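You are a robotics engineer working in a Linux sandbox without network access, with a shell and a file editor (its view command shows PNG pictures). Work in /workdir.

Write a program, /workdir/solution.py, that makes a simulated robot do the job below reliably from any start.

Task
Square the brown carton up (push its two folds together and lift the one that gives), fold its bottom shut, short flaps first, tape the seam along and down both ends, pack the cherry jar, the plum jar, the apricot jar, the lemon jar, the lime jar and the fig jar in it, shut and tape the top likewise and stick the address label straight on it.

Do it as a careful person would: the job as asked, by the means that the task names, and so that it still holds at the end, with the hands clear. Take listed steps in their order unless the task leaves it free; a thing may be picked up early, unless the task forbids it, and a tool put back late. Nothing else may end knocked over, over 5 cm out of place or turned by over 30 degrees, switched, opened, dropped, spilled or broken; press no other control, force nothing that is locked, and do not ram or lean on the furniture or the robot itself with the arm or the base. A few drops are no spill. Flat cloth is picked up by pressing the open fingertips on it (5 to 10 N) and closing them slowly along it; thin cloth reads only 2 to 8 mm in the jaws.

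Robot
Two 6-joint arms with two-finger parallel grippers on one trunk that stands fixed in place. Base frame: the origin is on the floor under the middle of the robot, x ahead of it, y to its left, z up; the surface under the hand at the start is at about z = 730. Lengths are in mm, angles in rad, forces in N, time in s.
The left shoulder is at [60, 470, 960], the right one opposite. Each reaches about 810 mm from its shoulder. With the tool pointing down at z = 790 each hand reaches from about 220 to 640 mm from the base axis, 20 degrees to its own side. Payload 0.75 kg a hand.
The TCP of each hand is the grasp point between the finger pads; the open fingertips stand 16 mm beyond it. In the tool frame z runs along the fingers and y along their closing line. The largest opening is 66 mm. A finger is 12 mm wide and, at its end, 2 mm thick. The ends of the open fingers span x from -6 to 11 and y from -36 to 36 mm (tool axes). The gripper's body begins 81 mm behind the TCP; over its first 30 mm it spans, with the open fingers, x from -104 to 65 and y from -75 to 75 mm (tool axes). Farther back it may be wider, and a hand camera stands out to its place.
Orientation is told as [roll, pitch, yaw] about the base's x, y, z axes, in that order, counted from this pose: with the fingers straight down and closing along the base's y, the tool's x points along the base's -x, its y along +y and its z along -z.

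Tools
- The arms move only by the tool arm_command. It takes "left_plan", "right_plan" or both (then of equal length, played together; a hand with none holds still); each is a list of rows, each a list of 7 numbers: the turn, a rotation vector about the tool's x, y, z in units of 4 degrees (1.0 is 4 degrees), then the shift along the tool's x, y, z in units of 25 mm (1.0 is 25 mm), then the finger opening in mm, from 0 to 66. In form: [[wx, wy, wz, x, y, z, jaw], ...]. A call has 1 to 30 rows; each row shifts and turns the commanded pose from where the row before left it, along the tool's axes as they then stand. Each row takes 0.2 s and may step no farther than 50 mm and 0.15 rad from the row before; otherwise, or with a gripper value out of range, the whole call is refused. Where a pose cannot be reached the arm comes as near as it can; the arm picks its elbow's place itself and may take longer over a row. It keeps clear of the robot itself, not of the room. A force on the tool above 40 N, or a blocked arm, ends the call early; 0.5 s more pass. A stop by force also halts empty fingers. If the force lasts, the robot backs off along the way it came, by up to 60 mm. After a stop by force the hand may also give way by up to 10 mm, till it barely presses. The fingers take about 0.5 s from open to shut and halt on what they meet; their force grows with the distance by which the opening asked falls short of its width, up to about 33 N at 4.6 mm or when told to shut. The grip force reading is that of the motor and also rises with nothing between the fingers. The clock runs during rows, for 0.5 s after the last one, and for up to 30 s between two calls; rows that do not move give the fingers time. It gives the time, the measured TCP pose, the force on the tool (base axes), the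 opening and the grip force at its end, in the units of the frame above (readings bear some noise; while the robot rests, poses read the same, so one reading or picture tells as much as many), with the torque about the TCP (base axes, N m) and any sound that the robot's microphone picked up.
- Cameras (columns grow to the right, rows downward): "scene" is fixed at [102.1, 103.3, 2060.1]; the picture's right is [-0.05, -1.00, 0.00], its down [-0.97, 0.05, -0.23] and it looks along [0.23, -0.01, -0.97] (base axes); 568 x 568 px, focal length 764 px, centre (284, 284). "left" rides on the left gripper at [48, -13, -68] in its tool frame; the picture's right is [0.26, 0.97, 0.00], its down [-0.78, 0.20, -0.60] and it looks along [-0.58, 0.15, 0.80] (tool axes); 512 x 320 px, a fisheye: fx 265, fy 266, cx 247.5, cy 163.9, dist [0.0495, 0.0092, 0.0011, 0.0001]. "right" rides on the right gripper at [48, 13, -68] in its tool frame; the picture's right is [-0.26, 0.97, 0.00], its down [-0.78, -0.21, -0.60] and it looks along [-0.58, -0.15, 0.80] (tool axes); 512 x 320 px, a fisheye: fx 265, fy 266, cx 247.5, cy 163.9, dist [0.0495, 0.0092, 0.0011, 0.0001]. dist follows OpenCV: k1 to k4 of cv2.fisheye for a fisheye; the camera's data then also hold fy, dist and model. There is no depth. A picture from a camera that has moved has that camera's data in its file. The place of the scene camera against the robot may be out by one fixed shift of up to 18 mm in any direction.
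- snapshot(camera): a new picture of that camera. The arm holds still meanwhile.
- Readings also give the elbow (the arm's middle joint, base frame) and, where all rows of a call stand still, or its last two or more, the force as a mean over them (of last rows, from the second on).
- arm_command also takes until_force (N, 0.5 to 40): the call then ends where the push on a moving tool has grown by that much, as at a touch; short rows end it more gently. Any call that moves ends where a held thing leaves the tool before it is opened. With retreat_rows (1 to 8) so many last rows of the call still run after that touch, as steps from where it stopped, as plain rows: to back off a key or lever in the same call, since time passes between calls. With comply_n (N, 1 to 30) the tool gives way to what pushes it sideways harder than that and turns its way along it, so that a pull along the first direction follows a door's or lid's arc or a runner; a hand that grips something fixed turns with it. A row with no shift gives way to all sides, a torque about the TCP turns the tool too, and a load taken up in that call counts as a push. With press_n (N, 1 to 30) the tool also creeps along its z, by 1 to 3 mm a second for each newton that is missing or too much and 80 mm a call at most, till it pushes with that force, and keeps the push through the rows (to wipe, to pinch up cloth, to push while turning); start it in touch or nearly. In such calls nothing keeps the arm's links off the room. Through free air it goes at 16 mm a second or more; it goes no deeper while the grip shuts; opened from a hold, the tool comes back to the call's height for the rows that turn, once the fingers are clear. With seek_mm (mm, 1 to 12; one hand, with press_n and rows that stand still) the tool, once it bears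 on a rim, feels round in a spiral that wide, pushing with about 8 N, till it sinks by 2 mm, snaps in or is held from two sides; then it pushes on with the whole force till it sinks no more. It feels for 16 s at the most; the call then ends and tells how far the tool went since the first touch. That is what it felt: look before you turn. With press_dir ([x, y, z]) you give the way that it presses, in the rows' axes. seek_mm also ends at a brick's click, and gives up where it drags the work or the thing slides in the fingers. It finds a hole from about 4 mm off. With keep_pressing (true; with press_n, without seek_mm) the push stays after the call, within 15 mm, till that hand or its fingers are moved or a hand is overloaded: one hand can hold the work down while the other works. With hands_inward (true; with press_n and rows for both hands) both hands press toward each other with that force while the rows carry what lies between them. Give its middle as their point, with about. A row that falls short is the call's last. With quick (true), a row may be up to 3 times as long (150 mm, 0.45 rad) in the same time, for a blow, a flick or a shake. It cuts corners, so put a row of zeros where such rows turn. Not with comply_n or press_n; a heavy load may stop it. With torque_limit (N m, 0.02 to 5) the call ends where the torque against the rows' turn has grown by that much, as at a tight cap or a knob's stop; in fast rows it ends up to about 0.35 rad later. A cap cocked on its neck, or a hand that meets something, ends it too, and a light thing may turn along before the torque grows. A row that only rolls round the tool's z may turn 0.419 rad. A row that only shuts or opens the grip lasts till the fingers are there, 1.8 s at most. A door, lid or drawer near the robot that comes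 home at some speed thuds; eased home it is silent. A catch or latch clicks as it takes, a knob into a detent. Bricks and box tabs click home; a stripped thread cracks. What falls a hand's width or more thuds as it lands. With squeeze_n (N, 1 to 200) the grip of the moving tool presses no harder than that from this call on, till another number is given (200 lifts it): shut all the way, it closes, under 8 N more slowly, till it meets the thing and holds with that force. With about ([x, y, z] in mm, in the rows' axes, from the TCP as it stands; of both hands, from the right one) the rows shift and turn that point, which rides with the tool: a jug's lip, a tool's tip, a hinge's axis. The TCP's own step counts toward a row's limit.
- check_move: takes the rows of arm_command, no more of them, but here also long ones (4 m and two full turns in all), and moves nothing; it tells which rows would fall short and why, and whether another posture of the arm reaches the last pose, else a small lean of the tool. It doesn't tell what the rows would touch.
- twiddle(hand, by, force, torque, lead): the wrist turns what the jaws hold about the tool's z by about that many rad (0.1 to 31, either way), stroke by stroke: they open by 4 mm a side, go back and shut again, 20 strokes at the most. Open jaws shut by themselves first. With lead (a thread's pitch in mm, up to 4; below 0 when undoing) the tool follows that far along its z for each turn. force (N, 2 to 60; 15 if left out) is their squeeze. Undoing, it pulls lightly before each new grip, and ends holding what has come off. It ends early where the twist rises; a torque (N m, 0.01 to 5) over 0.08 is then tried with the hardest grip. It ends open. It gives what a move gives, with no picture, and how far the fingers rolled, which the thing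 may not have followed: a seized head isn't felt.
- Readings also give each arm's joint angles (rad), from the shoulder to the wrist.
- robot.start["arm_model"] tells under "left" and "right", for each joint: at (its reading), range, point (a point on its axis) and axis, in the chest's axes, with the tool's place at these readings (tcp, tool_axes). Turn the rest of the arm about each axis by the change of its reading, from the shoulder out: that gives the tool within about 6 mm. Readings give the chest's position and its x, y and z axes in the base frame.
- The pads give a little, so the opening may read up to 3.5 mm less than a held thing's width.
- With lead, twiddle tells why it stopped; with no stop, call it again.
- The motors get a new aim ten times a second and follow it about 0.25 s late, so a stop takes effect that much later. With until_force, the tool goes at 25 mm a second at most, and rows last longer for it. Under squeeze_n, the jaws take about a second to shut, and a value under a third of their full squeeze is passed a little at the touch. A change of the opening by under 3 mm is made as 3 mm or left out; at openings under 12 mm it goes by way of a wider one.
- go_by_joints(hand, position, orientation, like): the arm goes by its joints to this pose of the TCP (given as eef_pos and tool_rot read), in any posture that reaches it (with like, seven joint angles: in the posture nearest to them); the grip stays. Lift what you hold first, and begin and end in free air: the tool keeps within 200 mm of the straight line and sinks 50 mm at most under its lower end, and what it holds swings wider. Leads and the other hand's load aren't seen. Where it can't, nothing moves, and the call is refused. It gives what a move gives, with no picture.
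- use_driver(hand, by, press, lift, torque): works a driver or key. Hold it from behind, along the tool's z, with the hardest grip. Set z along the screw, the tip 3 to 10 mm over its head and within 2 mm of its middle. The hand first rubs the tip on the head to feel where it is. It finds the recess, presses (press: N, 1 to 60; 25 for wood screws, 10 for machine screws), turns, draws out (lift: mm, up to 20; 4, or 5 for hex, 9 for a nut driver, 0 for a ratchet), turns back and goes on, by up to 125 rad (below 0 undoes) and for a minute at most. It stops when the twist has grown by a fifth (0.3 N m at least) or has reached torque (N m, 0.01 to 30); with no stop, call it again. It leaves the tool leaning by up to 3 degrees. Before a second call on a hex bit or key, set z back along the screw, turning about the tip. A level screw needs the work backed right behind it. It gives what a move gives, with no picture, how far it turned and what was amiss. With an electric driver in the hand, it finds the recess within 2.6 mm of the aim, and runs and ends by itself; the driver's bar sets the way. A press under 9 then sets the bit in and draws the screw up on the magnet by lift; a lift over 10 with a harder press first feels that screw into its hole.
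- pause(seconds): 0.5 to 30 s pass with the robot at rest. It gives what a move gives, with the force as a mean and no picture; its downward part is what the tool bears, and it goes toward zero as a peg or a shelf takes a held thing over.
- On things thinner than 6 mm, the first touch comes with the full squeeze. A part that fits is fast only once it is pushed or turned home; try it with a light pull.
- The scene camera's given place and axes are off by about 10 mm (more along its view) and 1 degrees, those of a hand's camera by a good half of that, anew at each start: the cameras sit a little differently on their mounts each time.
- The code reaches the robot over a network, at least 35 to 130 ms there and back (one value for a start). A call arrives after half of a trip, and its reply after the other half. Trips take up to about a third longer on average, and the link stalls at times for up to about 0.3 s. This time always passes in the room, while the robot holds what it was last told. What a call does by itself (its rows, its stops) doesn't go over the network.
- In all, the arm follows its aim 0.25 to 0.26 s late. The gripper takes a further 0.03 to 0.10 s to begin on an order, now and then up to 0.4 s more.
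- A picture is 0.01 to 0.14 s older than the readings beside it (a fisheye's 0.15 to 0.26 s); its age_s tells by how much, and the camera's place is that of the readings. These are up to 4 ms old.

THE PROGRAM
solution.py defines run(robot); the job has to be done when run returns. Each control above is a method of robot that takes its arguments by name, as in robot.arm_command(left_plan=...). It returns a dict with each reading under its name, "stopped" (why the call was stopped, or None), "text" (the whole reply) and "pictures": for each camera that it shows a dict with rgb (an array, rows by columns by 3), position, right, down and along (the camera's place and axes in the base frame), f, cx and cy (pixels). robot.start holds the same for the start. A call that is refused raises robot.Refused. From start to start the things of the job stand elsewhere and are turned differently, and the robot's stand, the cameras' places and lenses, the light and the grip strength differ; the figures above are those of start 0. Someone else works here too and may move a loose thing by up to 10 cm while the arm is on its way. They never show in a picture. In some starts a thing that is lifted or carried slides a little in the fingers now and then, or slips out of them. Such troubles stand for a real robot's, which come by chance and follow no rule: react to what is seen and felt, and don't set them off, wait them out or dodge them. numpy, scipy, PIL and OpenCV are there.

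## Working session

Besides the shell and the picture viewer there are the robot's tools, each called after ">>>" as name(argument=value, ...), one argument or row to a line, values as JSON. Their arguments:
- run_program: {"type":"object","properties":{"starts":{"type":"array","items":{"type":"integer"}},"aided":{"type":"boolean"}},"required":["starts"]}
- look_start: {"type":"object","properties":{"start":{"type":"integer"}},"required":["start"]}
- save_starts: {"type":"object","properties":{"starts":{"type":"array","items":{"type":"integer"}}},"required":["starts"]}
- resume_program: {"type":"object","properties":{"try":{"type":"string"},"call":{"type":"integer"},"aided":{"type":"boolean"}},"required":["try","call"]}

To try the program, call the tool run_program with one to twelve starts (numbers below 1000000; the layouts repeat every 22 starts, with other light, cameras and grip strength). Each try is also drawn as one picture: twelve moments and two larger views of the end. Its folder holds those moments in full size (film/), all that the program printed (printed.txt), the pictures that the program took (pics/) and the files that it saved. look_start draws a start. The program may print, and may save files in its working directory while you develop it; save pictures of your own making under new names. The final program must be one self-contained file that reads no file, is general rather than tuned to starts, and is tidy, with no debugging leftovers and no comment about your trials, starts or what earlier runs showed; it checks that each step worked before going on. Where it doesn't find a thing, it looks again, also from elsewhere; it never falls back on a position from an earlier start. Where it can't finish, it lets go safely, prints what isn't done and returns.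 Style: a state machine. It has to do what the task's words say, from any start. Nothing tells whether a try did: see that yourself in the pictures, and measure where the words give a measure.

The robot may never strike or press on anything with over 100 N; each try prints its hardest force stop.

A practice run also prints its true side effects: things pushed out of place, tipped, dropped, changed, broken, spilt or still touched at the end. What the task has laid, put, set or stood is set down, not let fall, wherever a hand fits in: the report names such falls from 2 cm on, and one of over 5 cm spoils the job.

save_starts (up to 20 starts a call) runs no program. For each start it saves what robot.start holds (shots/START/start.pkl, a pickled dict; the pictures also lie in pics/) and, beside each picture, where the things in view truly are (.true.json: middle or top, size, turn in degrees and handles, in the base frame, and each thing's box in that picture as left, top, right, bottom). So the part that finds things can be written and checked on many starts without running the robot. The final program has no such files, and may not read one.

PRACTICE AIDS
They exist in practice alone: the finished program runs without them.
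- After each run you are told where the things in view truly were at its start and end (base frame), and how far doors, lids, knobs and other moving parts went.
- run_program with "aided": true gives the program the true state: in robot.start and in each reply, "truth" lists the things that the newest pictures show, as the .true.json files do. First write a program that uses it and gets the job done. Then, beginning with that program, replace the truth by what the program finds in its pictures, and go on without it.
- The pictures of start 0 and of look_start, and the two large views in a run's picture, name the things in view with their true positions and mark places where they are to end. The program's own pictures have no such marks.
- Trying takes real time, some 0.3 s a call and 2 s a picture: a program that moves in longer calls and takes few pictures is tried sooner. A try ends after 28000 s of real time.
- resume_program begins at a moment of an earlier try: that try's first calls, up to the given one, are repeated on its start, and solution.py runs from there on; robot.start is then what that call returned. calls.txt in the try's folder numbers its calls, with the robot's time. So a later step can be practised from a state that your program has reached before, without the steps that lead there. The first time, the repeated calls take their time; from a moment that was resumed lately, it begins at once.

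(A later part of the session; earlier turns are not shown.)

```bash
cd /workdir; cat src/c_travel.py; cat dev/harness.py; cat dev/mk.py; cat dev/e5.py
```

```text
# ---------------------------------------------------------------- travel through free air

PARK = vec(0.55, -0.35, 1.93, 0, 1.56, 0)
# Balls that cover a hand: x, y, z in tool axes, and the radius.
HAND_BALLS = np.array([[2, -34, 8, 9], [2, 34, 8, 9], [-6, -42, -35, 20], [-6, 42, -35, 20], [-8, -58, -92, 22], [-8, 58, -92, 22],
                       [-8, 0, -105, 36], [47, 0, -84, 22], [-80, 0, -100, 30], [0, 0, -155, 45], [0, 0, -205, 45]], float)


class Block:
    """A box-shaped obstacle: its pose and its half sizes."""

    def __init__(self, T, half):
        self.into, self.half = inv(T), np.asarray(half, float)

    def distance(self, points):
        out = np.abs(apply(self.into, points)) - self.half
        return np.linalg.norm(np.maximum(out, 0), axis=-1) + np.minimum(out.max(-1), 0)


ROOM = [Block(pose([500, 0, 640]), [900, 900, 140]),  # the table and the low things on it
        Block(pose([0, 0, 740]), [172, 900, 98]),  # the robot's stand
        Block(pose([790, 350, 800], turn(Y, 35)), [70, 330, 250])]  # the leaflet


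def arm_balls(side, q, load=()):
    T, joints, _ = chain(side, q)
    balls = np.vstack([HAND_BALLS, *load])
    forearm = np.linspace(joints[2], joints[3], 4, endpoint=False)
    return np.vstack([apply(T, balls[:, :3]), forearm]), np.append(balls[:, 3], [42] * 4)


def other(side):
    return 'right' if side == 'left' else 'left'


class Traveller(Rig):
    """A rig that finds its own way between the places where it works."""

    def __init__(self, robot):
        super().__init__(robot)
        self.blocks, self.loads = {}, {side: () for side in SIDE}

    def clearance(self, side, q, beside=None):
        points, radii = arm_balls(side, q, self.loads[side])
        room = min(np.min(block.distance(points) - radii) for block in [*ROOM, *self.blocks.values()])
        theirs, sizes = arm_balls(other(side), self[other(side)].goal if beside is None else beside, self.loads[other(side)])
        return min(room, np.min(np.linalg.norm(points[:, None] - theirs, axis=-1) - radii[:, None] - sizes))

    def ease(self, side, q, path):
        """The least margin of the joints, and from the furniture, on the straight way from posture q through the poses."""
        worst = 0.35
        for A, B in zip(path[:1] + path, path):
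            for T in between(A, B, steps(A, B, 40, 8)):
                last, q = q, nearest_posture(side, T, q)
                if q is None:
                    return -1.0
                points, radii = arm_balls(side, q, self.loads[side])
                room = min(np.min(block.distance(points) - radii) for block in ROOM[1:])
                worst = min(worst, margin(side, q - self[side].offset), 0.9 - np.abs(q - last).max(), 0.1 + room / 100)
        return worst

    def can(self, side, paths, least=0.25):
        return any(self.ease(side, q, path) > least for path in paths for q in postures(side, path[0])[:1])

    def entry(self, side, paths):
        """Of equally good paths, the one that the arm follows best, and the posture in which to begin it."""
        options = []
        for path in paths:
            for q in postures(side, path[0]):
                room = self.ease(side, q, path)
                if room > 0.04:
                    flipped = q[4] < 0.15
                    options.append((room * 8 - np.abs(q - PARK)[3:].sum() / 3 - 2 * flipped, q, path))
        if not options:
            raise Trouble(f'the {side} hand has no way to work at {np.round(paths[0][0][:3, 3])}')
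        return max(options, key=lambda option: option[0])[1:]

    def raised(self, side, q, height):
        """Postures that have the tool of posture q higher up."""
        T = forward(side, q)
        options = [nearest_posture(side, shifted(T, (max(height - T[2, 3], 0)) * Z + toward), q)
                   for toward in (0 * Z, 70 * unit((shoulder(side) - T[:3, 3]) * (1, 1, 0)))]
        return [option for option in options if margin(side, option) > 0.08 and option[4] * q[4] > 0][:1]

    def route(self, side, q):
        start = self[side].goal
        routes = [[q]]
        for height in (940, 1040, 1120):
            up, down = self.raised(side, start, height), self.raised(side, q, height)
            routes += [down + [q], up + [q], up + down + [q], up + [PARK] + down + [q]]
        floor = min(20, self.clearance(side, start) - 2, self.clearance(side, q) - 2)

        def cost(stops):
            legs = list(zip([start] + stops, stops))
            room = min(self.clearance(side, p) - 60 * (a[4] * b[4] < 0.03) * math.sin(math.pi * i / 10)
                       for a, b in legs for i, p in enumerate(np.linspace(a, b, 11)))
            return max(floor - room, 0) + sum(np.max(np.abs(b - a) * (2, 2, 2, 1, 1, 1)) + 0.1 for a, b in legs)

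        return min(routes, key=cost)

    def travel(self, jaw=None, **goals):
        """Bring one hand or both to postures, keeping clear of the room and of each other."""
        routes = {side: self.route(side, q) for side, q in goals.items()}
        tracks = {side: self.track(side, stops) for side, stops in routes.items()}
        if len(goals) == 2 and all(track is not None for track in tracks.values()):
            n = max(map(len, tracks.values()))
            tracks = {side: track + track[-1:] * (n - len(track)) for side, track in tracks.items()}
            apiece = min(self.clearance(side, q, PARK) for side in tracks for q in tracks[side])
            if min(self.clearance('left', a, b) for a, b in zip(tracks['left'], tracks['right'])) > min(15, apiece - 1):
                return self.play(tracks, jaw, np.zeros(3))
        for side, q in goals.items():
            stops = self.route(side, q)
            track = self.track(side, stops)
            if track is not None:
                self.play({side: track}, jaw, np.zeros(3))
                continue
            for stop in stops:
                if stop[4] * self[side].goal[4] < 0.03:
                    self.go_by_joints(side, stop)
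                self.play({side: self.track(side, [stop]) or [stop]}, jaw, np.zeros(3))

    def track(self, side, stops):
        """The postures, row by row, through the stops; None if the wrist would have to pass through straight."""
        track = [self[side].goal]
        for q in stops:
            if q[4] * track[-1][4] < 0.03:
                return None
            pace = 0.65 if len(self.loads[side]) else 1.0
            n = max(steps(forward(side, track[-1]), forward(side, q), 42 * pace, 7.5 * pace), math.ceil(np.abs(q - track[-1]).max() / 0.2))
            track += list(np.linspace(track[-1], q, n + 1)[1:])
        return track[1:]

    def begin(self, jaw=None, **choices):
        """Travel to the first pose of the best of each hand's paths. Gives the paths that were chosen."""
        chosen = {side: self.entry(side, paths) for side, paths in choices.items()}
        self.travel(jaw, **{side: q for side, (q, _) in chosen.items()})
        self.settle(*chosen)
        return [path for _, path in chosen.values()]

    def park(self, *sides):
        sides = [side for side in sides or SIDE if np.abs(self[side].goal - PARK).max() > 0.05]
        if sides:
            self.travel(**{side: PARK for side in sides})


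def either_roll(path):
    """A path, and the same with the fingers changing places."""
    return [list(path), [T @ pose(0 * Z, turn(Z, 180)) for T in path]]


# ---- dev only
import pickle, sys, types, base64, traceback
np.set_printoptions(precision=2, suppress=True, linewidth=170)
DRY = False
_M = types.ModuleType('sol'); sys.modules['sol'] = _M; _mod = Rig.__module__
for _n, _c in list(globals().items()):
    if isinstance(_c, type) and _c.__module__ == _mod and _n[0] != '_' and _n not in dir(__import__('builtins')): _c.__module__ = 'sol'; setattr(_M, _n, _c)
_call = Rig.call
def _logged(self, name, **a):
    self.n = getattr(self, 'n', 0) + 1
    r = _call(self, name, **a)
    if 'truth' in r: self.truth = {t['name'].replace('brown carton ', ''): t for t in r['truth']}
    if 'time' in r: self.time = r['time']
    if 'left_force' in r: self.F = {s: r[s + '_force'] for s in SIDE}
    odd = [l[:150] for l in r['text'].split('\n') if l and not l.startswith(('left_', 'right_', 'chest', 'time', 'left joints allow', 'right joints allow', 'hardest press', 'stops so far'))]
    if odd and name not in ('snapshot', 'go_by_joints'): print('  note:', odd)
    return r
Rig.call = _logged
_pic = Rig.picture
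def _picture(self, camera):
    p = _pic(self, camera)
    if not DRY:
        pickle.dump(dict(pic=p.__dict__.copy(), truth=getattr(self, 'truth', None), q={s: self[s].q for s in SIDE}, state=getattr(self, 'state', None), fix=getattr(self, 'fix', None),
                         expect=getattr(self, 'expected', None)), open(f'p_{self.n:03d}_{camera}.pkl', 'wb'))
    return p
Rig.picture = _picture
def _ints(v): return np.round(v).astype(int).tolist()
def true_tube(g):
    t = g.truth; th = getattr(g, 'th', 90.0)
    for k in ('left wall', 'right wall'):
        if k in t: th = t[k]['now']
    if 'back wall' in t: th = 180 - t['back wall']['now']
    g.th = th; d = vec(-cos(th), sin(th), 0) * 75; u = 105 * X
    P = {'back wall': d, 'left wall': u, 'right wall': -u}
    for e, s in (('bottom', -1), ('top', 1)):
        P[f'front {e} flap'] = -d + Z * 56 * s; P[f'back {e} flap'] = d + Z * 56 * s
        P[f'left {e} flap'] = u + Z * 52 * s; P[f'right {e} flap'] = -u + Z * 52 * s
    A = [p for k, p in P.items() if k in t]; B = [t[k]['pivot'] if 'flap' in k else t[k]['centre'] for k in P if k in t]
    if 'inside' in t: A.append(-d + vec(0, 75, -50)); B.append(t['inside']['top'])
    if len(A) < 3: return None
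    A = np.array(A); B = np.array(B, float); U, _, V = np.linalg.svd((B - B.mean(0)).T @ (A - A.mean(0)))
    R = U @ np.diag([1, 1, np.linalg.det(U @ V)]) @ V
    return g.fix @ pose(B.mean(0) - R @ A.mean(0), R), th, P
def true_carton(g, guess):
    r = true_tube(g)
    if r is None: return guess
    C, th, P = r
    if abs(C[2, 2]) < 0.7:
        p = apply(C, P['front top flap'] * (1, 1, 0)); L = Lying(p[0], p[1], heading(C[:3, 2]), th); L.tilt = C[2, :3]
        return L
    end = 'top' if C[2, 2] > 0 else 'bottom'; ref = guess.yaw if isinstance(guess, Standing) else 40
    yaw = ref + wrap(heading(C[:3, 0]) - ref, 180); flaps = list(guess.flaps) if isinstance(guess, Standing) else [0] * 4
    for k, p in P.items():
        if end in k and k in g.truth: flaps[round((heading(C[:3, :3] @ (p * (1, 1, 0))) - yaw) / 90) % 4] = g.truth[k]['now']
    S = Standing(*C[:2, 3], yaw, (90 - th) * (-1 if end == 'top' else 1), *flaps, rim=guess.rim if isinstance(guess, Standing) else C[2, 3] + 56); S.tilt = vec(*C[2, :2], C[2, 3] + 56)
    return S
def _show(c): return f"{type(c).__name__[0]}{_ints(c.values)}" + (f" t{np.round(c.tilt, 2).tolist()}" if hasattr(c, 'tilt') else '')
def _note(self, tag):
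    g = self.rig; t = f"  [{getattr(g, 'time', 0):.0f}] {tag}"
    for s in SIDE:
        m = g[s]; A = m.at
        if np.abs(m.goal - PARK).max() > 0.06: t += f" {s[0].upper()} e{_ints(A[:3,3]-m.aimed[:3,3])} {apart(A,m.aimed)[1]:.0f}d F{_ints(g.F[s])} g{m.gap:.0f}"
    if not DRY and hasattr(g, 'fix') and self.carton is not None: t += ' ' + _show(true_carton(g, self.carton))
    if not DRY and len(g.loads['left']) and 'red tape gun' in g.truth and hasattr(self, 'gun_grip'):
        B = inv(true_carton(g, self.carton).T) @ true_gun(g, g['left'].at[:3, :3] @ self.gun_grip[:3, :3]); t += f" roller{_ints(B[:3, 3])} h{math.degrees(math.atan2(-B[2, 0], -B[0, 0])):.0f} ax{_ints(57 * B[[0, 2], 2])}"
    if not DRY and not QUIET: print(t.replace(', ', ','))
Job.note = _note
_expect = Job.expect
def _expect2(self, c): _expect(self, c); self.rig.expected = (type(c).__name__, c.values, getattr(c, 'rim', None))
Job.expect = _expect2
def _true_look(self, park=True):
    g = self.rig
    if park: g.park()
    if DRY: return self.expect(self.carton or Lying(*DRY_FLAT))
    self.scene = g.picture('scene')
    if not hasattr(g, 'fix'):
        d = np.array([self.jars[k] - g.truth[k + ' jar']['centre'] for k in self.jars if k + ' jar' in g.truth]); g.fix = pose([*np.median(d, 0)[:2], 0]); print('  fix', g.fix[:2, 3], 'spread', d[:, :2].std(0))
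    self.expect(true_carton(g, self.carton)); print(f"  [{g.time:.0f}] look {_show(self.carton)}".replace(', ', ','))
if not hasattr(Job, 'look') or TRUE_LOOK: Job.look = _true_look
def _dump(job, state):
    g = job.rig; keep = g.robot, g.reading; g.robot = g.reading = None
    sc = job.__dict__.pop('scene', None); job.scene = sc if state == 'make_room' else None; pickle.dump((job, state), open(f'ck_{g.n:03d}_{state}.pkl', 'wb')); g.robot, g.reading = keep; job.scene = sc
def run(robot):
    if RESUME:
        job, state = pickle.loads(base64.b64decode(RESUME)); job.rig.robot = robot; job.rig.reading = robot.start
        for a in job.rig.arms.values(): a.read(robot.start)
        state = FIRST or state
    else: job, state = Job(robot), 'survey'
    last = None; count = 0
    while state not in ('end', STOP):
        job.rig.state = state; print(f"{state} @{getattr(job.rig, 'n', 0)}"); count = count + 1 if state == last else 0; last = state
        if count > 7: break
        try: state = getattr(job, state)()
        except Trouble as e:
            print('TROUBLE', e, [f.lineno for f in traceback.extract_tb(sys.exc_info()[2])][1:]); job.note('at'); 
            if not DRY: job.rig.picture('scene')
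            break
        if not DRY: _dump(job, state)
def true_gun(g, guess):
    t = g.truth.get('red tape gun')
    if not t: return None
    c = np.array(t['centre']); h = np.array(t['handles'][0]); yaw = math.radians(t['yaw'])
    def res(w):
        R = guess @ spin(w)
        return [*(R @ vec(-93.4, -18.3, 0) - (h - c)), 100 * (math.acos(np.clip(R[2, 2], -1, 1)) - math.radians(t['tilt'])), 100 * (R[1, 0] * math.cos(yaw) - R[0, 0] * math.sin(yaw)), *(w * 0.5)]
    R = guess @ spin(least_squares(res, np.full(3, 1e-3)).x)
    return g.fix @ pose(c + R @ vec(141.5, -50.5, 0), R)
def _find_gun(self, close=False):
    g = self.rig
    if DRY: return pose([550, 459, 755])
    if not close:
        g.travel(left=nearest_posture('left', viewpoint('left', [420, 520, 750], [0.3, 0.1, -1], 300, -Y), PARK)); g.picture('scene')
    g.picture('left'); G = true_gun(g, np.eye(3)); print('  gun', _ints(G[:3, 3]), round(heading(G[:3, 0]))); return G
def _feel_gun(self):
    g = self.rig; A = g['left'].at
    if DRY: H = pose(0 * Z, turn(Y, -8)) @ inv(GUN_GRASP)
    else:
        g.picture('left'); H = inv(A) @ true_gun(g, A[:3, :3] @ getattr(self, 'gun_grip', inv(GUN_GRASP))[:3, :3]); print('  grip', _ints(H[:3, 3]), _ints(np.degrees(rotvec(H[:3, :3] @ GUN_GRASP[:3, :3]))))
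    self.gun_grip = H; g.loads['left'] = gun_load(H)
if not hasattr(Job, 'find_gun') or TRUE_LOOK: Job.find_gun = _find_gun; Job.feel_gun = _feel_gun
"""mk.py [from=RUN:state[:k]] [first=state] [stop=state] [quiet] [see] [extra files] -> solution.py"""
import sys, glob, base64, os, py_compile
os.chdir('/workdir'); o = dict(a.split('=') for a in sys.argv[1:] if '=' in a); extra = [a for a in sys.argv[1:] if a.endswith('.py')]
src = ''.join(open(f).read() for f in sorted(glob.glob('src/[a-y]_*.py')))
resume = None
if 'from' in o:
    run, state, *k = o['from'].split(':'); d = sorted(glob.glob(f'runs/{run}*'))[-1]
    f = sorted(glob.glob(f'{d}/ck_*_{state}.pkl'))[int(k[0]) if k else 0]; resume = base64.b64encode(open(f, 'rb').read()).decode()
    n = int(os.path.basename(f).split('_')[1]); print('resume', os.path.basename(d), n, open(d + '/calls.txt').read().split('\n')[n - 1])
src += f"\nRESUME = {resume!r}\nFIRST = {o.get('first')!r}\nSTOP = {o.get('stop')!r}\nQUIET = {'quiet' in sys.argv}\nTRUE_LOOK = {'see' not in sys.argv}\n"
src += open('dev/harness.py').read() + ''.join(open(f).read() for f in extra)
open('solution.py', 'w').write(src); py_compile.compile('solution.py', doraise=True)
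def run(robot):
    g = Rig(robot)
    def at(th, s, ll, lr, a=0, r=146, sq=0):
        t = math.radians(th); u = vec(0, -math.cos(t), math.sin(t))
        return (tip(vec(406, 358 - s - sq, 729) + a * u, turn(X, -ll) @ DOWN), tip(vec(406, 150 - s + sq, 729) + r * u, turn(X, lr) @ DOWN))
    L, R = at(0, 0, 10, 35, sq=-20)
    g.move(left=shifted(L, 70 * Z), right=shifted(R, 70 * Z), jaw=0)
    g.move(left=shifted(L, -3 * Z), right=shifted(R, -3 * Z), mm=20)
    g.snap('scene')
    for args in ((0, 0, 10, 35, 0, 146, 6), (12, 0, 10, 35, 0, 146, 9), (20, 0, 10, 35, 0, 146, 9), (35, 15, 12, 35, 0, 146, 5), (55, 60, 22, 40, 0, 142, 0), (75, 100, 33, 45, 0, 138, 0), (82, 100, 50, 45, 40, 138, -2), (100, 100, 65, 45, 55, 135, 0), (120, 100, 70, 45, 60, 135, 0)):
        L, R = at(*args)
        g.move(left=L, right=R, mm=8, rad=0.08, hold=1); g.log(f'{args[0]}')
    g.snap('scene')
    L, R = at(100, 100, 70, 45, 60, 135, -5)
    g.move(left=L, right=R, mm=8, rad=0.08, hold=1); g.log(f'back')
    g.move(left=shifted(L, 70 * Y), right=shifted(R, -90 * Y), mm=10, hold=2); g.log('released')
    g.snap('scene')
    g.take(robot.pause(seconds=5)); g.log('later')
```

```bash
cd /workdir; cat src/b_jars.py; cat dev/dry.py dev/dry_stubs.py; cat dev/tools.py dev/sheet.py; ls runs | tail -8; ls runs/045*/ | head -30
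```

```text
# ---------------------------------------------------------------- finding the jars

JARS = ('cherry', 'plum', 'apricot', 'lemon', 'lime', 'fig')
LID_COLOURS = {'cherry': (0.72, 0.13, 0.16), 'plum': (0.40, 0.20, 0.55), 'apricot': (0.95, 0.48, 0.14),
               'lemon': (0.92, 0.78, 0.16), 'lime': (0.30, 0.58, 0.20), 'fig': (0.40, 0.25, 0.19)}
JAR_RADIUS, LID_RADIUS, JAR_HEIGHT = 24.0, 23.0, 46.0
LID_LEVEL = TABLE + JAR_HEIGHT


def balanced(picture):
    """The picture with the table's colour made 1, 1, 1."""
    if not hasattr(picture, 'white'):
        rgb = picture.rgb[::4, ::4].reshape(-1, 3).astype(float) + 1
        pale = rgb[rgb.min(1) > 0.72 * rgb.max(1)]
        pale = pale if len(pale) > 100 else rgb
        picture.white = np.median(pale[pale.sum(1) >= np.percentile(pale.sum(1), 70)], axis=0)
    return (picture.rgb / picture.white).astype(np.float32)


def plan_view(picture, low, high, z, step):
    """The picture as it lies on a level: its colours, where it shows anything, and the points."""
    xs, ys = np.meshgrid(np.arange(low[0], high[0], step), np.arange(low[1], high[1], step), indexing='ij')
    points = np.stack([xs, ys, np.full(xs.shape, z)], -1)
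    pixels = picture.project(points)
    sight = points - picture.T[:3, 3]
    steep = -sight[..., 2] > 0.42 * np.linalg.norm(sight, axis=-1)
    return picture.sample(pixels, balanced(picture)), picture.shows(pixels) & steep, points


def lid_candidates(picture, low, high, z):
    """Places where an even, coloured disc of a lid's size stands out from all that is round it."""
    step = 2.0
    colours, shown, points = plan_view(picture, low, high, z, step)
    image = np.log(cv2.GaussianBlur(colours, (0, 0), 0.8) + 0.08)
    disc = cv2.circle(np.zeros((19, 19), np.float32), (9, 9), 9, 1.0, -1)
    disc /= disc.sum()
    mean = cv2.filter2D(image, -1, disc)
    spread = np.sqrt(np.maximum(cv2.filter2D(image * image, -1, disc) - mean * mean, 0).sum(-1))
    contrast = [np.linalg.norm(np.roll(image, np.round(14 * level(a)[:2]).astype(int), (0, 1)) - mean, axis=-1)
                for a in range(0, 360, 20)]
    score = np.percentile(contrast, 15, axis=0) / (spread + 0.04) * shown * (np.ptp(mean, axis=-1) > 0.06)
    peaks = (score == cv2.dilate(score, np.ones((15, 15), np.uint8))) & (score > 1.0)
    return points[peaks][np.argsort(-score[peaks])[:14]]


def trace_lid(picture, centre):
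    """Fit the lid's rim near a guess. Gives its middle and its colour, or None."""
    image = balanced(picture)
    angles = np.radians(np.arange(0, 360, 9))
    ways = np.stack([np.cos(angles), np.sin(angles), 0 * angles], -1)
    terms = np.stack([np.cos(angles), np.sin(angles), 1 + 0 * angles, np.cos(2 * angles), np.sin(2 * angles)], -1)
    radii = np.arange(12, 34, 0.5)
    for _ in range(3):
        pixels = picture.project(centre + ways[:, None] * radii[:, None])
        profile = picture.sample(pixels, image)
        colour = np.median(profile[:, :6].reshape(-1, 3), axis=0)
        change = np.linalg.norm(profile - colour, axis=-1) / np.linalg.norm(colour)
        slope = cv2.GaussianBlur(np.gradient(change, axis=1), (7, 1), 1.0)
        onset = radii[np.argmax(slope / (0.12 + change) * np.exp(-0.5 * ((radii - LID_RADIUS) / 7) ** 2), axis=1), None]
        slope = np.where(np.abs(radii - onset - 1) <= 3, slope, 0)
        peak = np.maximum(slope - 0.6 * slope.max(1, keepdims=True), 1e-9)
        rim = peak @ radii / peak.sum(1)
        seen = picture.shows(pixels[:, 24]) & (slope.max(1) > 0.006)
        weight = seen.astype(float)
        for _ in range(6):
            normal = terms.T * weight @ terms + np.diag([0.01, 0.01, 0.01, 3, 3])
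            fit = np.linalg.solve(normal, terms.T * weight @ rim)
            miss = rim - terms @ fit
            weight = seen / (1 + (miss / 0.8) ** 2)
        centre = centre + vec(fit[0], fit[1], 0)
    if np.mean(seen & (np.abs(miss) < 1.3)) > 0.72 and 19.5 < fit[2] < 26.5 and np.hypot(*fit[:2]) < 2:
        return centre, colour
    return None


def lid_name(colour):
    """The jar whose lid has this colour, in any light and under any glare; None if there is none."""
    misses = {}
    for name, paint in LID_COLOURS.items():
        parts = np.column_stack([paint, np.ones(3)])
        light, glare = np.linalg.lstsq(parts, colour, rcond=None)[0]
        light, glare = np.clip(light, 0.3, 1.5), np.clip(glare, -0.08, 0.4)
        misses[name] = np.linalg.norm(parts @ (light, glare) - colour) / np.ptp(colour) + 0.1 * abs(math.log(light))
    name = min(misses, key=misses.get)
    return name if misses[name] < 0.3 and np.ptp(colour) > 0.05 else None


def find_lids(picture, low=(170, -380), high=(760, 480), z=LID_LEVEL):
    """The lids that a picture shows, as (name, middle)."""
    found = []
    for guess in lid_candidates(picture, low, high, z):
        lid = trace_lid(picture, guess)
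        if lid and lid_name(lid[1]) and all(np.linalg.norm(lid[0] - other) > 20 for _, other in found):
            found.append((lid_name(lid[1]), lid[0]))
    return found


def bare_spots(picture):
    """Places on the table, at the level of a lid, where the picture shows room for a jar."""
    colours, shown, points = plan_view(picture, (190, -350), (700, 430), TABLE, 5.0)
    bare = shown & (colours.min(2) > 0.5) & (np.ptp(colours, axis=2) < 0.14)
    room = cv2.distanceTransform(np.pad(bare, 1).astype(np.uint8), cv2.DIST_L2, 5)[1:-1, 1:-1] * 5
    return points[::3, ::3][room[::3, ::3] > 44] + JAR_HEIGHT * Z


# ---------------------------------------------------------------- calibration

JOINT_DOUBT = np.radians([1.5, 0.5, 0.7, 4.0, 0.7, 5.0])
MOUNT_DOUBT = vec(5, 5, 12, 0.008, 0.008, 0.008)
SCENE_DOUBT = vec(14, 14, 24, 0.016, 0.016, 0.016)
FINGER_CORNERS = {'left': np.array([[8, -35, 16], [8, 32.5, 16]]), 'right': np.array([[8, -32.5, 16], [8, 35, 16]])}


def finger_corners(pictures):
    """The pixels of the open fingers' far corners. The fingers are what stays dark in all of a hand's pictures."""
    light = np.max([balanced(picture).max(2) for picture in pictures], axis=0)
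    light = cv2.resize(cv2.GaussianBlur(light, (0, 0), 0.7), None, fx=4, fy=4, interpolation=cv2.INTER_LINEAR)
    dark = cv2.morphologyEx((light < 0.6 * np.median(light[:600, 700:1300])).astype(np.uint8), cv2.MORPH_OPEN, np.ones((3, 3)))
    _, parts = cv2.connectedComponents(dark)
    corners = []
    for root, outward in ((parts[720:, 40:360], vec(0.6, -0.8)), (parts[720:, 1680:2000], vec(-0.6, -0.8))):
        if not root.any():
            raise Trouble('the fingers do not show in the hand camera')
        pixels = (np.argwhere(parts == np.bincount(root[root > 0]).argmax())[:, ::-1] + 0.5) / 4 - 0.5
        reach = pixels @ outward
        corners.append(pixels[reach > reach.max() - 1.5].mean(0))
    return np.array(corners)


def adjust(rig, sightings, corners, jars, noise):
    """Fit the joints' offsets, the cameras' mounts and the jars' places to (picture, jar, pixel) sightings."""
    names = list(jars)
    pictures = list(dict.fromkeys(picture for picture, _, _ in sightings))
    doubt = np.concatenate([JOINT_DOUBT, MOUNT_DOUBT] * 2 + [SCENE_DOUBT, np.full(2 * len(names), 60.0)])

    def misses(x):
        v = x * doubt
        for arm, part in zip(rig.arms.values(), v[:24].reshape(2, 12)):
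            arm.offset, arm.mount = part[:6], pose(part[6:9], spin(part[9:]))
        rig.scene_shift = pose(v[24:27], spin(v[27:30]))
        for picture in pictures:
            rig.place(picture)
        places = {name: jars[name] + (*shift, 0) for name, shift in zip(names, v[30:].reshape(-1, 2))}
        miss = [picture.project(places[name]) - pixel for picture, name, pixel in sightings]
        for picture, pixels in corners:
            side = picture.camera
            miss += list((picture.project(FINGER_CORNERS[side], MOUNT[side] @ rig[side].mount) - pixels) / 5)
        return np.array(miss), places

    def residuals(x, scale):
        miss = misses(x)[0] / scale
        size = np.linalg.norm(miss, axis=1, keepdims=True) + 1e-9
        return np.concatenate([(miss * np.sqrt(4 * np.log1p(size ** 2 / 4)) / size).ravel(), x])

    x = np.zeros(len(doubt))
    for scale in (8 * noise, 3 * noise, noise):
        x = least_squares(residuals, x, args=(scale,), max_nfev=15, ftol=1e-4).x
    miss, places = misses(x)
    return places, np.linalg.norm(miss, axis=1)


def calibrate(rig, pictures):
    """Learn the errors of both arms and of all cameras from the lids in many pictures. Gives the jars' places."""
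    seen = [(picture, name, middle) for picture in pictures for name, middle in find_lids(picture)]
    jars = {name: np.median([middle for _, other, middle in seen if other == name], axis=0)
            for name in JARS if sum(other == name for _, other, _ in seen) >= 2}
    if len(jars) < 4:
        raise Trouble('too few jars in view to calibrate the arms')
    by_hand = [[picture for picture in pictures if picture.camera == side] for side in SIDE]
    corners = [(views[0], finger_corners(views)) for views in by_hand]
    jars, _ = adjust(rig, [(p, name, p.project(middle)) for p, name, middle in seen if name in jars], corners, jars, 1.0)
    for picture in pictures:
        rig.place(picture)
    lids = [(picture, name, trace_lid(picture, jars[name])) for picture in pictures for name in jars]
    sightings = [(picture, name, picture.project(lid[0])) for picture, name, lid in lids if lid]
    jars, miss = adjust(rig, sightings, corners, jars, 0.6)
    for side in SIDE:
        if sum(m < 1.5 and picture.camera == side for m, (picture, _, _) in zip(miss, sightings)) < 10:
            raise Trouble(f'too few sightings to calibrate the {side} arm')
    rig.miss = miss
    return jars
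"""dry run of solution.py on a kinematic stand-in"""
import sys, pickle, time
sys.path.insert(0, '/workdir/dev')
exec(compile(open('/workdir/solution.py').read(), 'solution.py', 'exec'))
from layouts import flat, true_things
DRY = True; st = int(sys.argv[1]) if len(sys.argv) > 1 else 0
c, yaw, a, b = flat(st); DRY_FLAT = (*(c + 75 * b), yaw, 2)
PLAY[:] = 0; SAG[:] = 0; STIFFNESS[:] = 1e9
class Fake:
    class Refused(Exception): pass
    def __init__(s):
        s.start = pickle.load(open(f'/workdir/shots/{st}/start.pkl', 'rb')); s.start.pop('truth', None); s.t = 0; s.q = {k: np.delete(s.start[k + '_joint angles'], 2) for k in SIDE}; s.jaw = {k: 66 for k in SIDE}; s.worst = {}
    def reply(s):
        r = dict(s.start, text='', stopped=None, time=s.t)
        for k in SIDE:
            T = forward(k, s.q[k]); R = T[:3, :3] @ DOWN
            r.update({k + '_eef_pos': T[:3, 3], k + '_joint angles': np.insert(s.q[k], 2, 0), k + '_finger_gap': s.jaw[k], k + '_tool_rot': [math.atan2(R[2, 1], R[2, 2]), -math.asin(np.clip(R[2, 0], -1, 1)), math.atan2(R[1, 0], R[0, 0])]})
        return r
    def arm_command(s, **p):
        plans = {k: p[k + '_plan'] for k in SIDE if k + '_plan' in p}; n = len(next(iter(plans.values()))); s.t += 0.2 * n + 0.7
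        for i in range(n):
            for k, rows in plans.items():
                r = rows[i]; q = nearest_posture(k, forward(k, s.q[k]) @ pose(np.array(r[3:6]) * 25, spin(np.radians(r[:3]) * 4)), s.q[k]); s.q[k] = q; s.jaw[k] = r[6]
                w = s.worst.setdefault(G.state, {}); w[k] = min(w.get(k, 9), margin(k, q)); pts, rad = arm_balls(k, q)
                w['room'] = min(w.get('room', 999), min((bl.distance(pts[2:]) - rad[2:] + (50 if j == 0 else 0)).min() for j, bl in enumerate(ROOM)))
            (p1, r1), (p2, r2) = [arm_balls(k, s.q[k]) for k in SIDE]; w['arms'] = min(w.get('arms', 999), (np.linalg.norm(p1[:, None] - p2, axis=-1) - r1[:, None] - r2).min()); w['t'] = s.t
        return s.reply()
    def go_by_joints(s, hand, like, **k): s.q[hand] = np.delete(like, 2); s.t += 2; print('   by joints', hand); return s.reply()
    def pause(s, seconds): s.t += seconds; return s.reply()
    def snapshot(s, camera): return s.reply()
def calibrate(rig, pictures): return {k: vec(*true_things(st)[k + ' jar']['centre'][:2], LID_LEVEL) for k in JARS if k + ' jar' in true_things(st)}
_init = Job.__init__
def _i(self, robot):
    global G; _init(self, robot); G = self.rig
Job.__init__ = _i
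exec(open('/workdir/dev/dry_stubs.py').read())
R = Fake(); t0 = time.time(); run(R)
for k, w in R.worst.items(): print(f'{k:12s}', ' '.join(f'{a}={b:.2f}' if a in SIDE else f'{a}={b:.0f}' for a, b in w.items()))
print('cpu %.1f' % (time.time() - t0))
Job.find_jar = lambda self, name, side: self.jars[name]
def _spots(self):
    lab = true_things(st).get('address label', {'centre': [600, -100]})['centre']; lo = {21: -125, 3: -225, 14: -225}.get(st, -275); out = []
    for x in range(260, 610, 15):
        for y in range(lo, 400, 15):
            p = vec(x, y, LID_LEVEL)
            if np.abs(p[:2] - lab[:2]).max() > 110 and np.max(np.abs(apply(inv(self.carton.middle), p))[:2] - FLAT_HALF[:2]) > 44: out.append(p)
    return out
Job.free_spots = _spots
_grip = Rig.grip
def _g(self, side, jaw, hold=0):
    _grip(self, side, 47 if jaw == 0 and self.state in ('make_room', 'pack') else jaw, hold)
Rig.grip = _g
Rig.touch_down = lambda self, *sides, reach=0: [6] * len(sides)
import sys, json, glob, os
sys.path.insert(0, '/workdir/dev')
from lib import *
from PIL import Image, ImageDraw
def load(run, name):
    d = sorted(glob.glob(f'/workdir/runs/{run}*'))[-1] if not run.startswith('s') else f'/workdir/shots/{run[1:]}'
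    f = sorted(glob.glob(f'{d}/pics/*{name}*.png'))[0]
    j = json.load(open(f[:-4] + '.json')); j['rgb'] = np.array(Image.open(f).convert('RGB'))
    return Picture(j)
def plan(p, x0, x1, y0, y1, z, s=3, grid=20, F=np.eye(4)):
    xs = np.arange(x0, x1, 1 / s); ys = np.arange(y1, y0, -1 / s)
    P = np.stack([*np.meshgrid(xs, ys), np.full((len(ys), len(xs)), z)], -1)
    im = Image.fromarray(p.sample(apply(F, P))).point(lambda v: 255 * (v / 255) ** 0.65); d = ImageDraw.Draw(im)
    for x in range(int(np.ceil(x0 / grid) * grid), x1, grid):
        for y in range(int(np.ceil(y0 / grid) * grid), y1, grid):
            d.ellipse([(x - x0) * s - 1, (y1 - y) * s - 1, (x - x0) * s + 1, (y1 - y) * s + 1], fill=(0, 255, 255))
        d.text(((x - x0) * s - 8, 0), str(x), fill=(0, 0, 255))
    for y in range(int(np.ceil(y0 / grid) * grid), y1, grid): d.text((0, (y1 - y) * s - 5), str(y), fill=(0, 0, 255))
    return im
def tile(ims, cols, name='a'):
    ims = [Image.fromarray(i) if isinstance(i, np.ndarray) else i for i in ims]
    w = max(i.size[0] for i in ims); h = max(i.size[1] for i in ims)
    W = Image.new('RGB', (w * cols, h * ((len(ims) + cols - 1) // cols)))
    for k, i in enumerate(ims): W.paste(i, (w * (k % cols), h * (k // cols)))
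    W.save(f'/workdir/v/{name}.png')
import sys, glob, os
from PIL import Image, ImageDraw
# usage: sheet.py run cols scale [names...]   (names: picture numbers / prefixes)
run=sorted(glob.glob(f'/workdir/runs/{sys.argv[1]}*'))[-1]; cols=int(sys.argv[2]); sc=float(sys.argv[3])
fs=sorted(glob.glob(run+'/pics/*.png'))
if len(sys.argv)>4:
    fs=[f for a in sys.argv[4:] for f in fs if a in os.path.basename(f)]
else: fs=[f for f in fs if not os.path.basename(f).startswith('000')]
ims=[Image.open(f).convert('RGB') for f in fs]
w=int(512*sc); h=int(max(i.size[1]*512/i.size[0] for i in ims)*sc)
W=Image.new('RGB',(w*cols,h*((len(ims)+cols-1)//cols)))
for k,(f,i) in enumerate(zip(fs,ims)):
    i=i.resize((w,int(i.size[1]*w/i.size[0])),Image.LANCZOS).point(lambda v:255*(v/255)**0.75); ImageDraw.Draw(i).text((3,3),os.path.basename(f)[:-4],fill=(255,255,0))
    W.paste(i,(w*(k%cols),h*(k//cols)))
W.save('/workdir/v/a.png'); print(run,W.size,len(ims))
040_start5
040_start9
041_start2
041_start21
042_start0
043_start0
044_start0
045_start0
calls.txt
film
film.png
p_056_scene.pkl
pics
printed.txt
solution.py
```

```bash
cd /workdir; cat runs/045_start0/printed.txt; for r in 005 006 007 011 012 013 014; do echo == $r; head -c 1500 runs/${r}*/printed.txt; done; cat dev/e1.py dev/e2.py
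```

```text
square @41
  [71] down L e[-4,-2,2] 0d F[-7,4,12] g0 R e[2,3,9] 1d F[-9,-11,11] g0 L[408,259,0,2] t[-0.01,1.0,0.0]
  [73] squeezed L e[1,4,1] 1d F[-4,11,5] g0 R e[7,-7,8] 1d F[-11,-25,18] g0 L[409,258,0,2] t[-0.01,1.0,-0.0]
  [75] carried L e[2,7,1] 1d F[-5,9,3] g0 R e[24,-12,7] 2d F[7,-12,6] g0 L[412,268,-9,2] t[-0.01,1.0,0.0]
  [77] 20 L e[4,11,1] 1d F[-1,16,5] g0 R e[3,-17,-19] 3d F[-4,-19,-3] g0 L[408,272,-12,2] t[-0.07,1.0,0.0]
  note: ['stopped in row 11 (left hand): the force on the tool passed its limit at 40 N (the readings are from after the stop); the commanded pose is now the me']
TROUBLE a move was cut short: stopped in row 11 (left hand): the force on the tool passed its limit at 40 N (the readings are from after the stop); the commanded pose is now the measured one [1031, 380, 404]
  [80] at L e[0,0,1] 0d F[-1,0,7] g5 R e[0,0,1] 0d F[-7,-18,4] g0 L[408,239,-12,2] t[-0.29,0.96,0.01]
== 005
0 10 [-0.    0.11  1.81 -0.    1.39 -0.  ] every row is in reach
0 20 [-0.    0.23  1.69 -0.    1.58 -0.  ] every row is in reach
0 30 [-0.    0.34  1.57 -0.    1.76 -0.  ] every row is in reach
0 40 [-0.    0.45  1.46 -0.    1.93 -0.  ] every row is in reach
0 50 [-0.    0.57  1.35 -0.    2.09 -0.  ] every row is in reach
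90 10 [-0.    0.11  1.81 -0.    1.39  1.57] every row is in reach
90 20 [-0.    0.23  1.69 -0.    1.58  1.57] every row is in reach
90 30 [-0.    0.34  1.57 -0.    1.76  1.57] every row is in reach
90 40 [-0.    0.45  1.46 -0.    1.93  1.57] every row is in reach
90 50 [-0.    0.57  1.35 -0.    2.09  1.57] every row is in reach
-90 10 [-0.    0.11  1.81 -0.    1.39 -1.57] every row is in reach
-90 20 [-0.    0.23  1.69 -0.    1.58 -1.57] every row is in reach
-90 30 [-0.    0.34  1.57 -0.    1.76 -1.57] every row is in reach
-90 40 [-0.    0.45  1.46 -0.    1.93 -1.57] every row is in reach
-90 50 [-0.    0.57  1.35 -0.    2.09 -1.57] every row is in reach
170 10 [-0.    0.11  1.81 -0.    1.39  2.97] every row is in reach
170 20 [-0.    0.23  1.69 -0.    1.58  2.97] every row is in reach
170 30 [-0.    0.34  1.57 -0.    1.76  2.97] every row is in reach
170 40 [-0.    0.45  1.46 -0.    1.93  2.97] every row is in reach
170 50 [-0.    0.57  1.35 -0.    2.09  2.97] every row is in reach
["left joints allow a turn about the tool's z of: [2.793, -3.316]"] ['stopped', 'text', "left joints allow a turn about the tool's z of", 'pictures']
[5] a | L [437, 459, 939]== 006
[3] look | L [437, 458, 939] e[-2, -2, 3] 0.7d F[-8, 0, -1] g66 | R [504, -142, 835] e[-5, 0, 3] 0.4d F[-4, -4, 1] g66
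[6] look | L [526, 427, 826] e[0, -3, 2] 0.7d F[-6, 0, 1] g66 | R [540, -209, 837] e[-3, 3, 2] 0.6d F[-6, -2, 1] g66
[10] look | L [510, 369, 807] e[-2, -1, -12] 1.6d F[7, -2, -3] g66 | R [301, -298, 947] e[1, 2, -3] 0.3d F[4, 2, -1] g66
[16] look | L [521, 497, 821] e[-2, -3, 2] 0.9d F[-6, -1, 1] g66 | R [300, -299, 947] e[0, 1, -3] 0.4d F[4, 2, -1] g66
[18] look | L [318, 538, 837] e[4, -3, -3] 1.2d F[4, 2, -3] g66 | R [300, -299, 947] e[0, 1, -3] 0.2d F[3, 2, -1] g66
[26] look | L [349, 129, 932] e[-1, 3, 3] 0.4d F[-5, 3, 1] g66 | R [349, -51, 904] e[-1, -1, 4] 0.5d F[-4, -6, -1] g66
[29] look | L [350, 128, 933] e[-1, 3, 4] 0.5d F[-3, 2, 1] g66 | R [350, -49, 903] e[0, 1, 3] 0.3d F[-2, -3, 1] g66
== 007
[4] z745 | L [410, 378, 768] e[4, -3, 7] 1.0d F[2, -1, 3] g0 | R [403, -27, 761] e[-3, 0, 2] 0.2d F[-4, -4, 2] g0
[5] z735 | L [409, 378, 757] e[3, -3, 6] 0.9d F[0, 0, 3] g0 | R [404, -27, 750] e[-2, 0, 2] 0.2d F[-4, -4, 3] g0
[6] z730 | L [409, 378, 752] e[3, -3, 6] 0.8d F[-1, 0, 3] g0 | R [404, -27, 746] e[-2, 0, 3] 0.2d F[-4, -3, 3] g0
[8] z725 | L [409, 378, 747] e[3, -3, 6] 0.8d F[0, 0, 2] g0 | R [403, -27, 741] e[-3, 0, 3] 0.3d F[-4, -4, 3] g0
[10] in10 | L [406, 368, 747] e[0, -2, 2] 0.7d F[-3, 0, 1] g0 | R [407, -18, 745] e[1, 0, 3] 0.4d F[-5, -5, 3] g0
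      carton[407, 255, 732]y-90t0 gun[409, 472, 759]y-2t0 inside[357, 255, 808]y-90t k=178 l=2 lb=0 lt=0 r=2 rb=-0
[11] in15 | L [405, 363, 747] e[-1, -2, 2] 0.7d F[-4, 1, 2] g0 | R [406, -12, 745] e[0, 0, 3] 0.3d F[-4, -5, 2] g0
      carton[407, 254, 732]y-90t0 gun[409, 472, 759]y-2t0 inside[357, 255, 809]y-90t k=178 l=2 lb=0 lt=0 r=2 rb=-0
[12] in20 | L [407, 362, 748] e[1, 1, 3] 0.6d F[-5, 6, 3] g0 | R [409, -10, 745] e[3, -3, 2] 0.5d F[-6, -10, 4] g0
      carton[408, 253, 732]y-90t0 gun[409, 472, 759]y-2t0 inside[359, 253, 809]y-90t k=178 l=2 lb=0 lt=0 r=2 rb=-0
[14] th8 | L [407, 360, 748] e[1, -1, 3] 0.5d F[-3, 4, 2] g0 | R [405, -12, 744] e[-1, -8, -19] 1.8d F[0, -2, -3] g0
      carton[408, 251, 732]y-91t0 gun[409, 472, 759]y-2t0 inside[358, 252, 809]y-91t k=178 l=2 lb=0 lt=0 r=2 rb=-0
[15] th16 | L [407, 360, 748] e[1, -1, 3] 0.6d F[-3, 5, 3] g0 | R [404, -11, 757] e[-2, -12, -25] 2.6d F[-1, -6, -4] g0
     == 011
[22] start | L [401, 200, 1011] e[0, 0, 0] 0.0d F[1, -4, -7] g22
      roller [464, 170, 830] h 69 axis [-0.94, -0.16, -0.31] in tool [-172, -60, 65] [1, 21, 7] M [0.14, 0.03, 0.12]
[23] above h60 | L [520, 204, 1010] e[-3, 0, 7] 0.9d F[-6, 2, -4] g22
      roller [521, 140, 828] h 60 axis [-1.0, 0.02, -0.02] in tool [-171, -60, 66] [0, 21, 8] M [0.24, -0.16, 0.15]
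[27] down | L [524, 200, 932] e[1, -4, 15] 2.1d F[0, 0, 2] g22
      roller [525, 129, 753] h 58 axis [-1.0, 0.01, -0.02] in tool [-170, -59, 66] [0, 21, 7] M [0.01, 0.27, -0.08]
[30] pull | L [526, 263, 927] e[3, -6, 10] 3.8d F[5, -4, 2] g22
      roller [525, 184, 753] h 55 axis [-1.0, 0.0, 0.0] in tool [-171, -55, 64] [0, 20, 6] M [-0.61, 0.2, 0.01]
  note: ['left hand out of reach, approached as far as the arm can: row 3 (row 3: joint 4 at its end (1 is at the shoulder); short by 8.0 mm and 0.105 rad)']
[34] above h60 | L [511, 266, 981] e[0, 0, 0] 0.0d F[5, -3, -7] g22
      roller [493, 202, 802] h 60 axis [-0.98, 0.2, 0.02] in tool [-171, -57, 64] [0, 21, 7] M [0.15, -0.21, 0.02]
  note: ['left hand out of reach, approached as far as the arm can: row 1 (row 1: joint 4 at its end (1 is at the shoulder); short by 6.0 mm and 0.087 rad)']
[37] down | L [509, 265, 959] e[0, -2, 19] 2.1d F[1, 0, 0] g22
      roller [498, 200, 779] h 59 axis [-0.98, 0.19, -0.02] in tool [-171, -57, 65] [0, 21, 7] M [0.32, 0.05, -0.03]
  note: ['left hand out of reach, approached as far as the arm can: row 4 (row 4: joint 4 at its e== 012
[5] 0 | L [407, 364, 748] e[1, 9, 3] 0.9d F[-5, 13, 5] g0 | R [412, -8, 744] e[6, -8, 2] 0.6d F[-7, -18, 8] g0
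      gun[409, 472, 759]y-2t0 inside[357, 254, 809]y-89t k=178 kt=0 l=2 lb=0 lt=0 r=2 rb=-0
[7] 12 | L [409, 360, 748] e[3, 8, 4] 1.1d F[-4, 12, 4] g0 | R [408, -12, 744] e[2, -19, -28] 3.1d F[-1, -11, -4] g0
      gun[409, 472, 759]y-2t0 inside[357, 252, 808]y-90t k=178 kt=0 l=2 lb=0 lt=0 r=2 rb=-0
[8] 20 | L [409, 360, 748] e[3, 8, 4] 0.8d F[-3, 14, 5] g0 | R [410, -10, 758] e[4, -23, -34] 3.7d F[-1, -16, -3] g0
      gun[409, 472, 759]y-2t0 inside[358, 252, 808]y-90t k=173 kt=0 l=7 lb=0 lt=0 r=7 rb=-0
[10] 35 | L [409, 353, 748] e[3, 11, 4] 0.9d F[-5, 15, 6] g0 | R [413, -6, 804] e[7, -17, -22] 2.7d F[0, -13, -1] g0
      gun[409, 472, 759]y-2t0 inside[358, 242, 808]y-90t k=154 kt=0 l=26 lb=0 lt=0 r=26 rb=-0
[12] 55 | L [410, 314, 747] e[4, 10, 3] 1.1d F[-4, 13, 3] g0 | R [413, -7, 853] e[7, -5, -4] 0.8d F[4, -3, 5] g0
      ft=0 inside[360, 200, 808]y-90t k=129 kt=0 l=51 lb=0 lt=0 r=51 rb=-0
[14] 75 | L [410, 276, 744] e[4, 9, 2] 1.3d F[-5, 11, 3] g0 | R [413, 2, 878] e[7, -1, 5] 0.9d F[5, 0, 6] g0
      ft=0 inside[360, 159, 809]y-89t k=107 kt=0 l=73 lb=0 lt=0 r=73 rb=-0
[16] 82 | L [410, 265, 783] e[4, -2, 4] 0.5d F[2, 1, 1] g0 | R [412, 14, 884] e[6, -4, 7] 0.9d F[-4, -7, 4] g0
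      ft=0 inside[360, 133, 828]y-90t k=87 kt=0 l=93 lb=0 lt=0 r=93 rb=-0
[18] 100 | L [406, 280, 793] e[0, -2, 3] 0.2d F[-3, 3, 2] g0 | R [411, 61, 883] e[5, -1, 10] 1.1d F[-5, -6, 4] == 013
[35] free | L [300, 256, 1000] e[0, 6, 0] 0.7d F[-4, 3, -2] g0 | R [329, -205, 983] e[-1, -5, -17] 1.8d F[0, 0, -4] g0
      carton[400, 101, 732]y-90t0 inside[350, 101, 808]y-90t k=105 kb=0 l=75 lb=0 r=75 rb=-0
brown carton {'centre': [400.0, 101.0, 732.0], 'size': [210.0, 111.0, 4.0], 'yaw': -90.0, 'tilt': 0, 'foot_top_z': [730.0, 733.0]}
inside {'top': [350.0, 101.0, 808.0], 'size': [198.0, 138.0], 'yaw': -90.0}
left bottom flap {'centre': [310.0, 189.0, 807.0], 'handles': [[280.0, 182.0, 830.0]], 'axis': [0.0, -0.26, 0.96], 'pivot': [348.0, 188.0, 807.0], 'now': 0.0}
back bottom flap {'centre': [306.0, 62.0, 880.0], 'handles': [[276.0, 28.0, 880.0]], 'axis': [0.0, -1.0, 0.0], 'pivot': [344.0, 62.0, 880.0], 'now': 0.1}
left wall {'centre': [400.0, 188.0, 807.0], 'axis': [-1.0, 0.0, 0.0], 'pivot': [400.0, 167.0, 878.0], 'now': 74.7}
back wall {'centre': [400.0, 62.0, 880.0], 'axis': [-1.0, 0.0, 0.0], 'pivot': [399.0, -43.0, 878.0], 'now': 105.3}
right bottom flap {'centre': [310.0, -25.0, 805.0], 'handles': [[280.0, -19.0, 782.0]], 'axis': [0.0, 0.26, -0.96], 'pivot': [348.0, -25.0, 805.0], 'now': -0.0}
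right wall {'centre': [399.0, -25.0, 806.0], 'axis': [-1.0, 0.0, 0.0], 'pivot': [400.0, -4.0, 733.0], 'now': 74.7}
[38] flap 25 | L [291, 100, 876] e[4, 2, 6] 1.0d F[0, -2, 3] g0
      carton[412, 129, 734]y-97t2 fb=2 inside[360, 135, 809]y-97t k=124 kb=4 l=56 lb=0 r=56 rb=-1
[40] flap -20 | L [286, 106, 896] e[1, 8, -16] 2.4d F[1, 1, -5] g0
      carton[407, 135, 732]y-98t0== 014
[20] start | L [406, 300, 790] e[0, 0, 0] 0.0d F[-3, 1, 1] g0 | R [411, 106, 868] e[0, 0, 0] 0.0d F[-5, -7, 5] g0
      C [407, 183, 799] u [-0.02, 1.0, -0.0] w [1.0, 0.02, 0.0] th 119 lb=0 lt=0 rb=-0 rt=-0
[24] left away | L [398, 380, 991] e[-2, 0, -9] 1.6d F[0, 0, -4] g0 | R [410, 106, 868] e[4, 0, 11] 1.0d F[-3, -5, 4] g0
      C [407, 183, 800] u [-0.02, 1.0, 0.0] w [1.0, 0.02, -0.0] th 119 kb=0 kt=0 ft=0 rb=-0 rt=-0
[26] r1 | R [407, 122, 849] e[1, 1, 9] 0.6d F[-5, -6, 4] g0
      C [405, 185, 790] u [0.01, 1.0, 0.01] w [1.0, -0.01, -0.0] th 132 kb=0 kt=0 ft=0 rb=-0 rt=-0
[27] r2 | R [411, 137, 843] e[5, 1, 21] 1.7d F[-7, -11, 9] g0
      C [410, 197, 787] u [0.03, 1.0, 0.0] w [1.0, -0.03, -0.0] th 135 kb=0 kt=0 ft=0 rb=-0 rt=-0
[29] r3 | R [405, 128, 844] e[-1, 2, -9] 0.4d F[7, 9, 2] g0
      C [404, 188, 787] u [0.04, 1.0, 0.0] w [1.0, -0.04, -0.0] th 135 kb=0 kt=0 ft=0 rb=-0 rt=-0
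[31] r4 | R [405, 95, 866] e[-1, -2, -22] 1.8d F[6, 8, -2] g0
      C [402, 169, 799] u [0.04, 1.0, 0.0] w [1.0, -0.04, -0.0] th 121 kb=0 kt=0 ft=0 rb=-0 rt=-0
[33] r5 | R [406, 55, 909] e[0, -1, -18] 1.7d F[6, 6, -1] g0
      C [402, 131, 809] u [0.03, 1.0, 0.0] w [1.0, -0.03, 0.01] th 88 kb=0 kt=0 rb=-0 rt=-0
[35] r6 | R [407, -14, 963] e[1, 0, -14] 1.5d F[6, 6, -1] g0
      C [402, 131, 809] u [0.03, 1.0, 0.0] w [1.0, -0.03, 0.01] th 88 kb=0 kt=0 rb=-0 rt=-0
[41] later | R [407, -15, 964] e[1, -1, -14] 1.6d F[5, 5, -1] g0
      C [402, 131, 810] u [0.03, 1.0, 0.0] w [1.0, -0.03, 0.01] thdef run(robot):
    g = Rig(robot)
    def look(ls, rs):
        kw = {}
        for s, a in (('left', ls), ('right', rs)):
            if a is not None:
                kw[s] = view_pose(s, *a) if len(a) == 4 and not isinstance(a, np.ndarray) else a
        g.move(**kw, hold=2); g.log('look', parts=False)
        for s, a in (('left', ls), ('right', rs)):
            if a is not None and not isinstance(a, np.ndarray): g.snap(s)
    look((vec(440, 460, 760), -Z, 260, Y), (vec(580, -120, 790), vec(1, 0.3, -0.6), 170, Y))
    look((vec(540, 430, 760), -Z + .2 * X, 150, Y), (vec(570, -120, 790), vec(0.3, 1, -0.5), 190, vec(-1, 0, 0)))
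    look((vec(530, 430, 760), vec(0.3, 1, -1), 170, vec(-1, 0, 0)), pose([300, -300, 950]))
    g.move(left=pose([400, 400, 950]))
    look((vec(540, 440, 760), vec(0.3, -1, -1), 170, vec(1, 0, 0)), None)
    look((vec(330, 460, 760), vec(0.2, -1, -1), 200, vec(1, 0, 0)), None)
    g.move(left=pose([400, 400, 950]))
    look((vec(350, -50, 930), vec(0, -1, 0), 260, vec(1, 0, 0)), pose([350, -50, 900]))
    look(None, pose([350, -50, 900], turn(Z, 90) @ DOWN)); g.snap('left')
    g.grip('right', 0, hold=3); g.snap('left')
def run(robot):
    g = Rig(robot)
    RL = turn(X, -10) @ DOWN; RR = turn(X, 35) @ DOWN
    g.move(left=tip([406, 378, 800], RL), right=tip([406, -18, 800], RR), jaw=0)
    for z in (745, 735, 730, 725):
        g.move(left=tip([406, 378, z], RL), right=tip([406, -18, z], RR), mm=15, hold=2); g.log(f'z{z}', parts=False)
    g.snap('scene'); g.snap('left'); g.snap('right')
    for d in (10, 15, 20):
        g.move(left=tip([406, 378 - d, 729], RL), right=tip([406, -18 + d, 729], RR), mm=5, hold=2); g.log(f'in{d}')
    def at(th, s):
        t = math.radians(th)
        return tip([406, 358 - s, 729], RL), tip([406, 150 - s - 146 * math.cos(t), 729 + 146 * math.sin(t)], RR)
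    for th in (8, 16, 25, 35, 45, 55):
        L, R = at(th, 0)
        g.move(left=L, right=R, mm=8, hold=2); g.log(f'th{th}')
    g.snap('scene'); g.snap('right')
    g.move(right=shifted(g.cmd['right'], vec(0, -90, 0)), mm=10, hold=2); g.log('released')
    g.snap('scene')
    g.take(robot.pause(seconds=3)); g.log('later')
```

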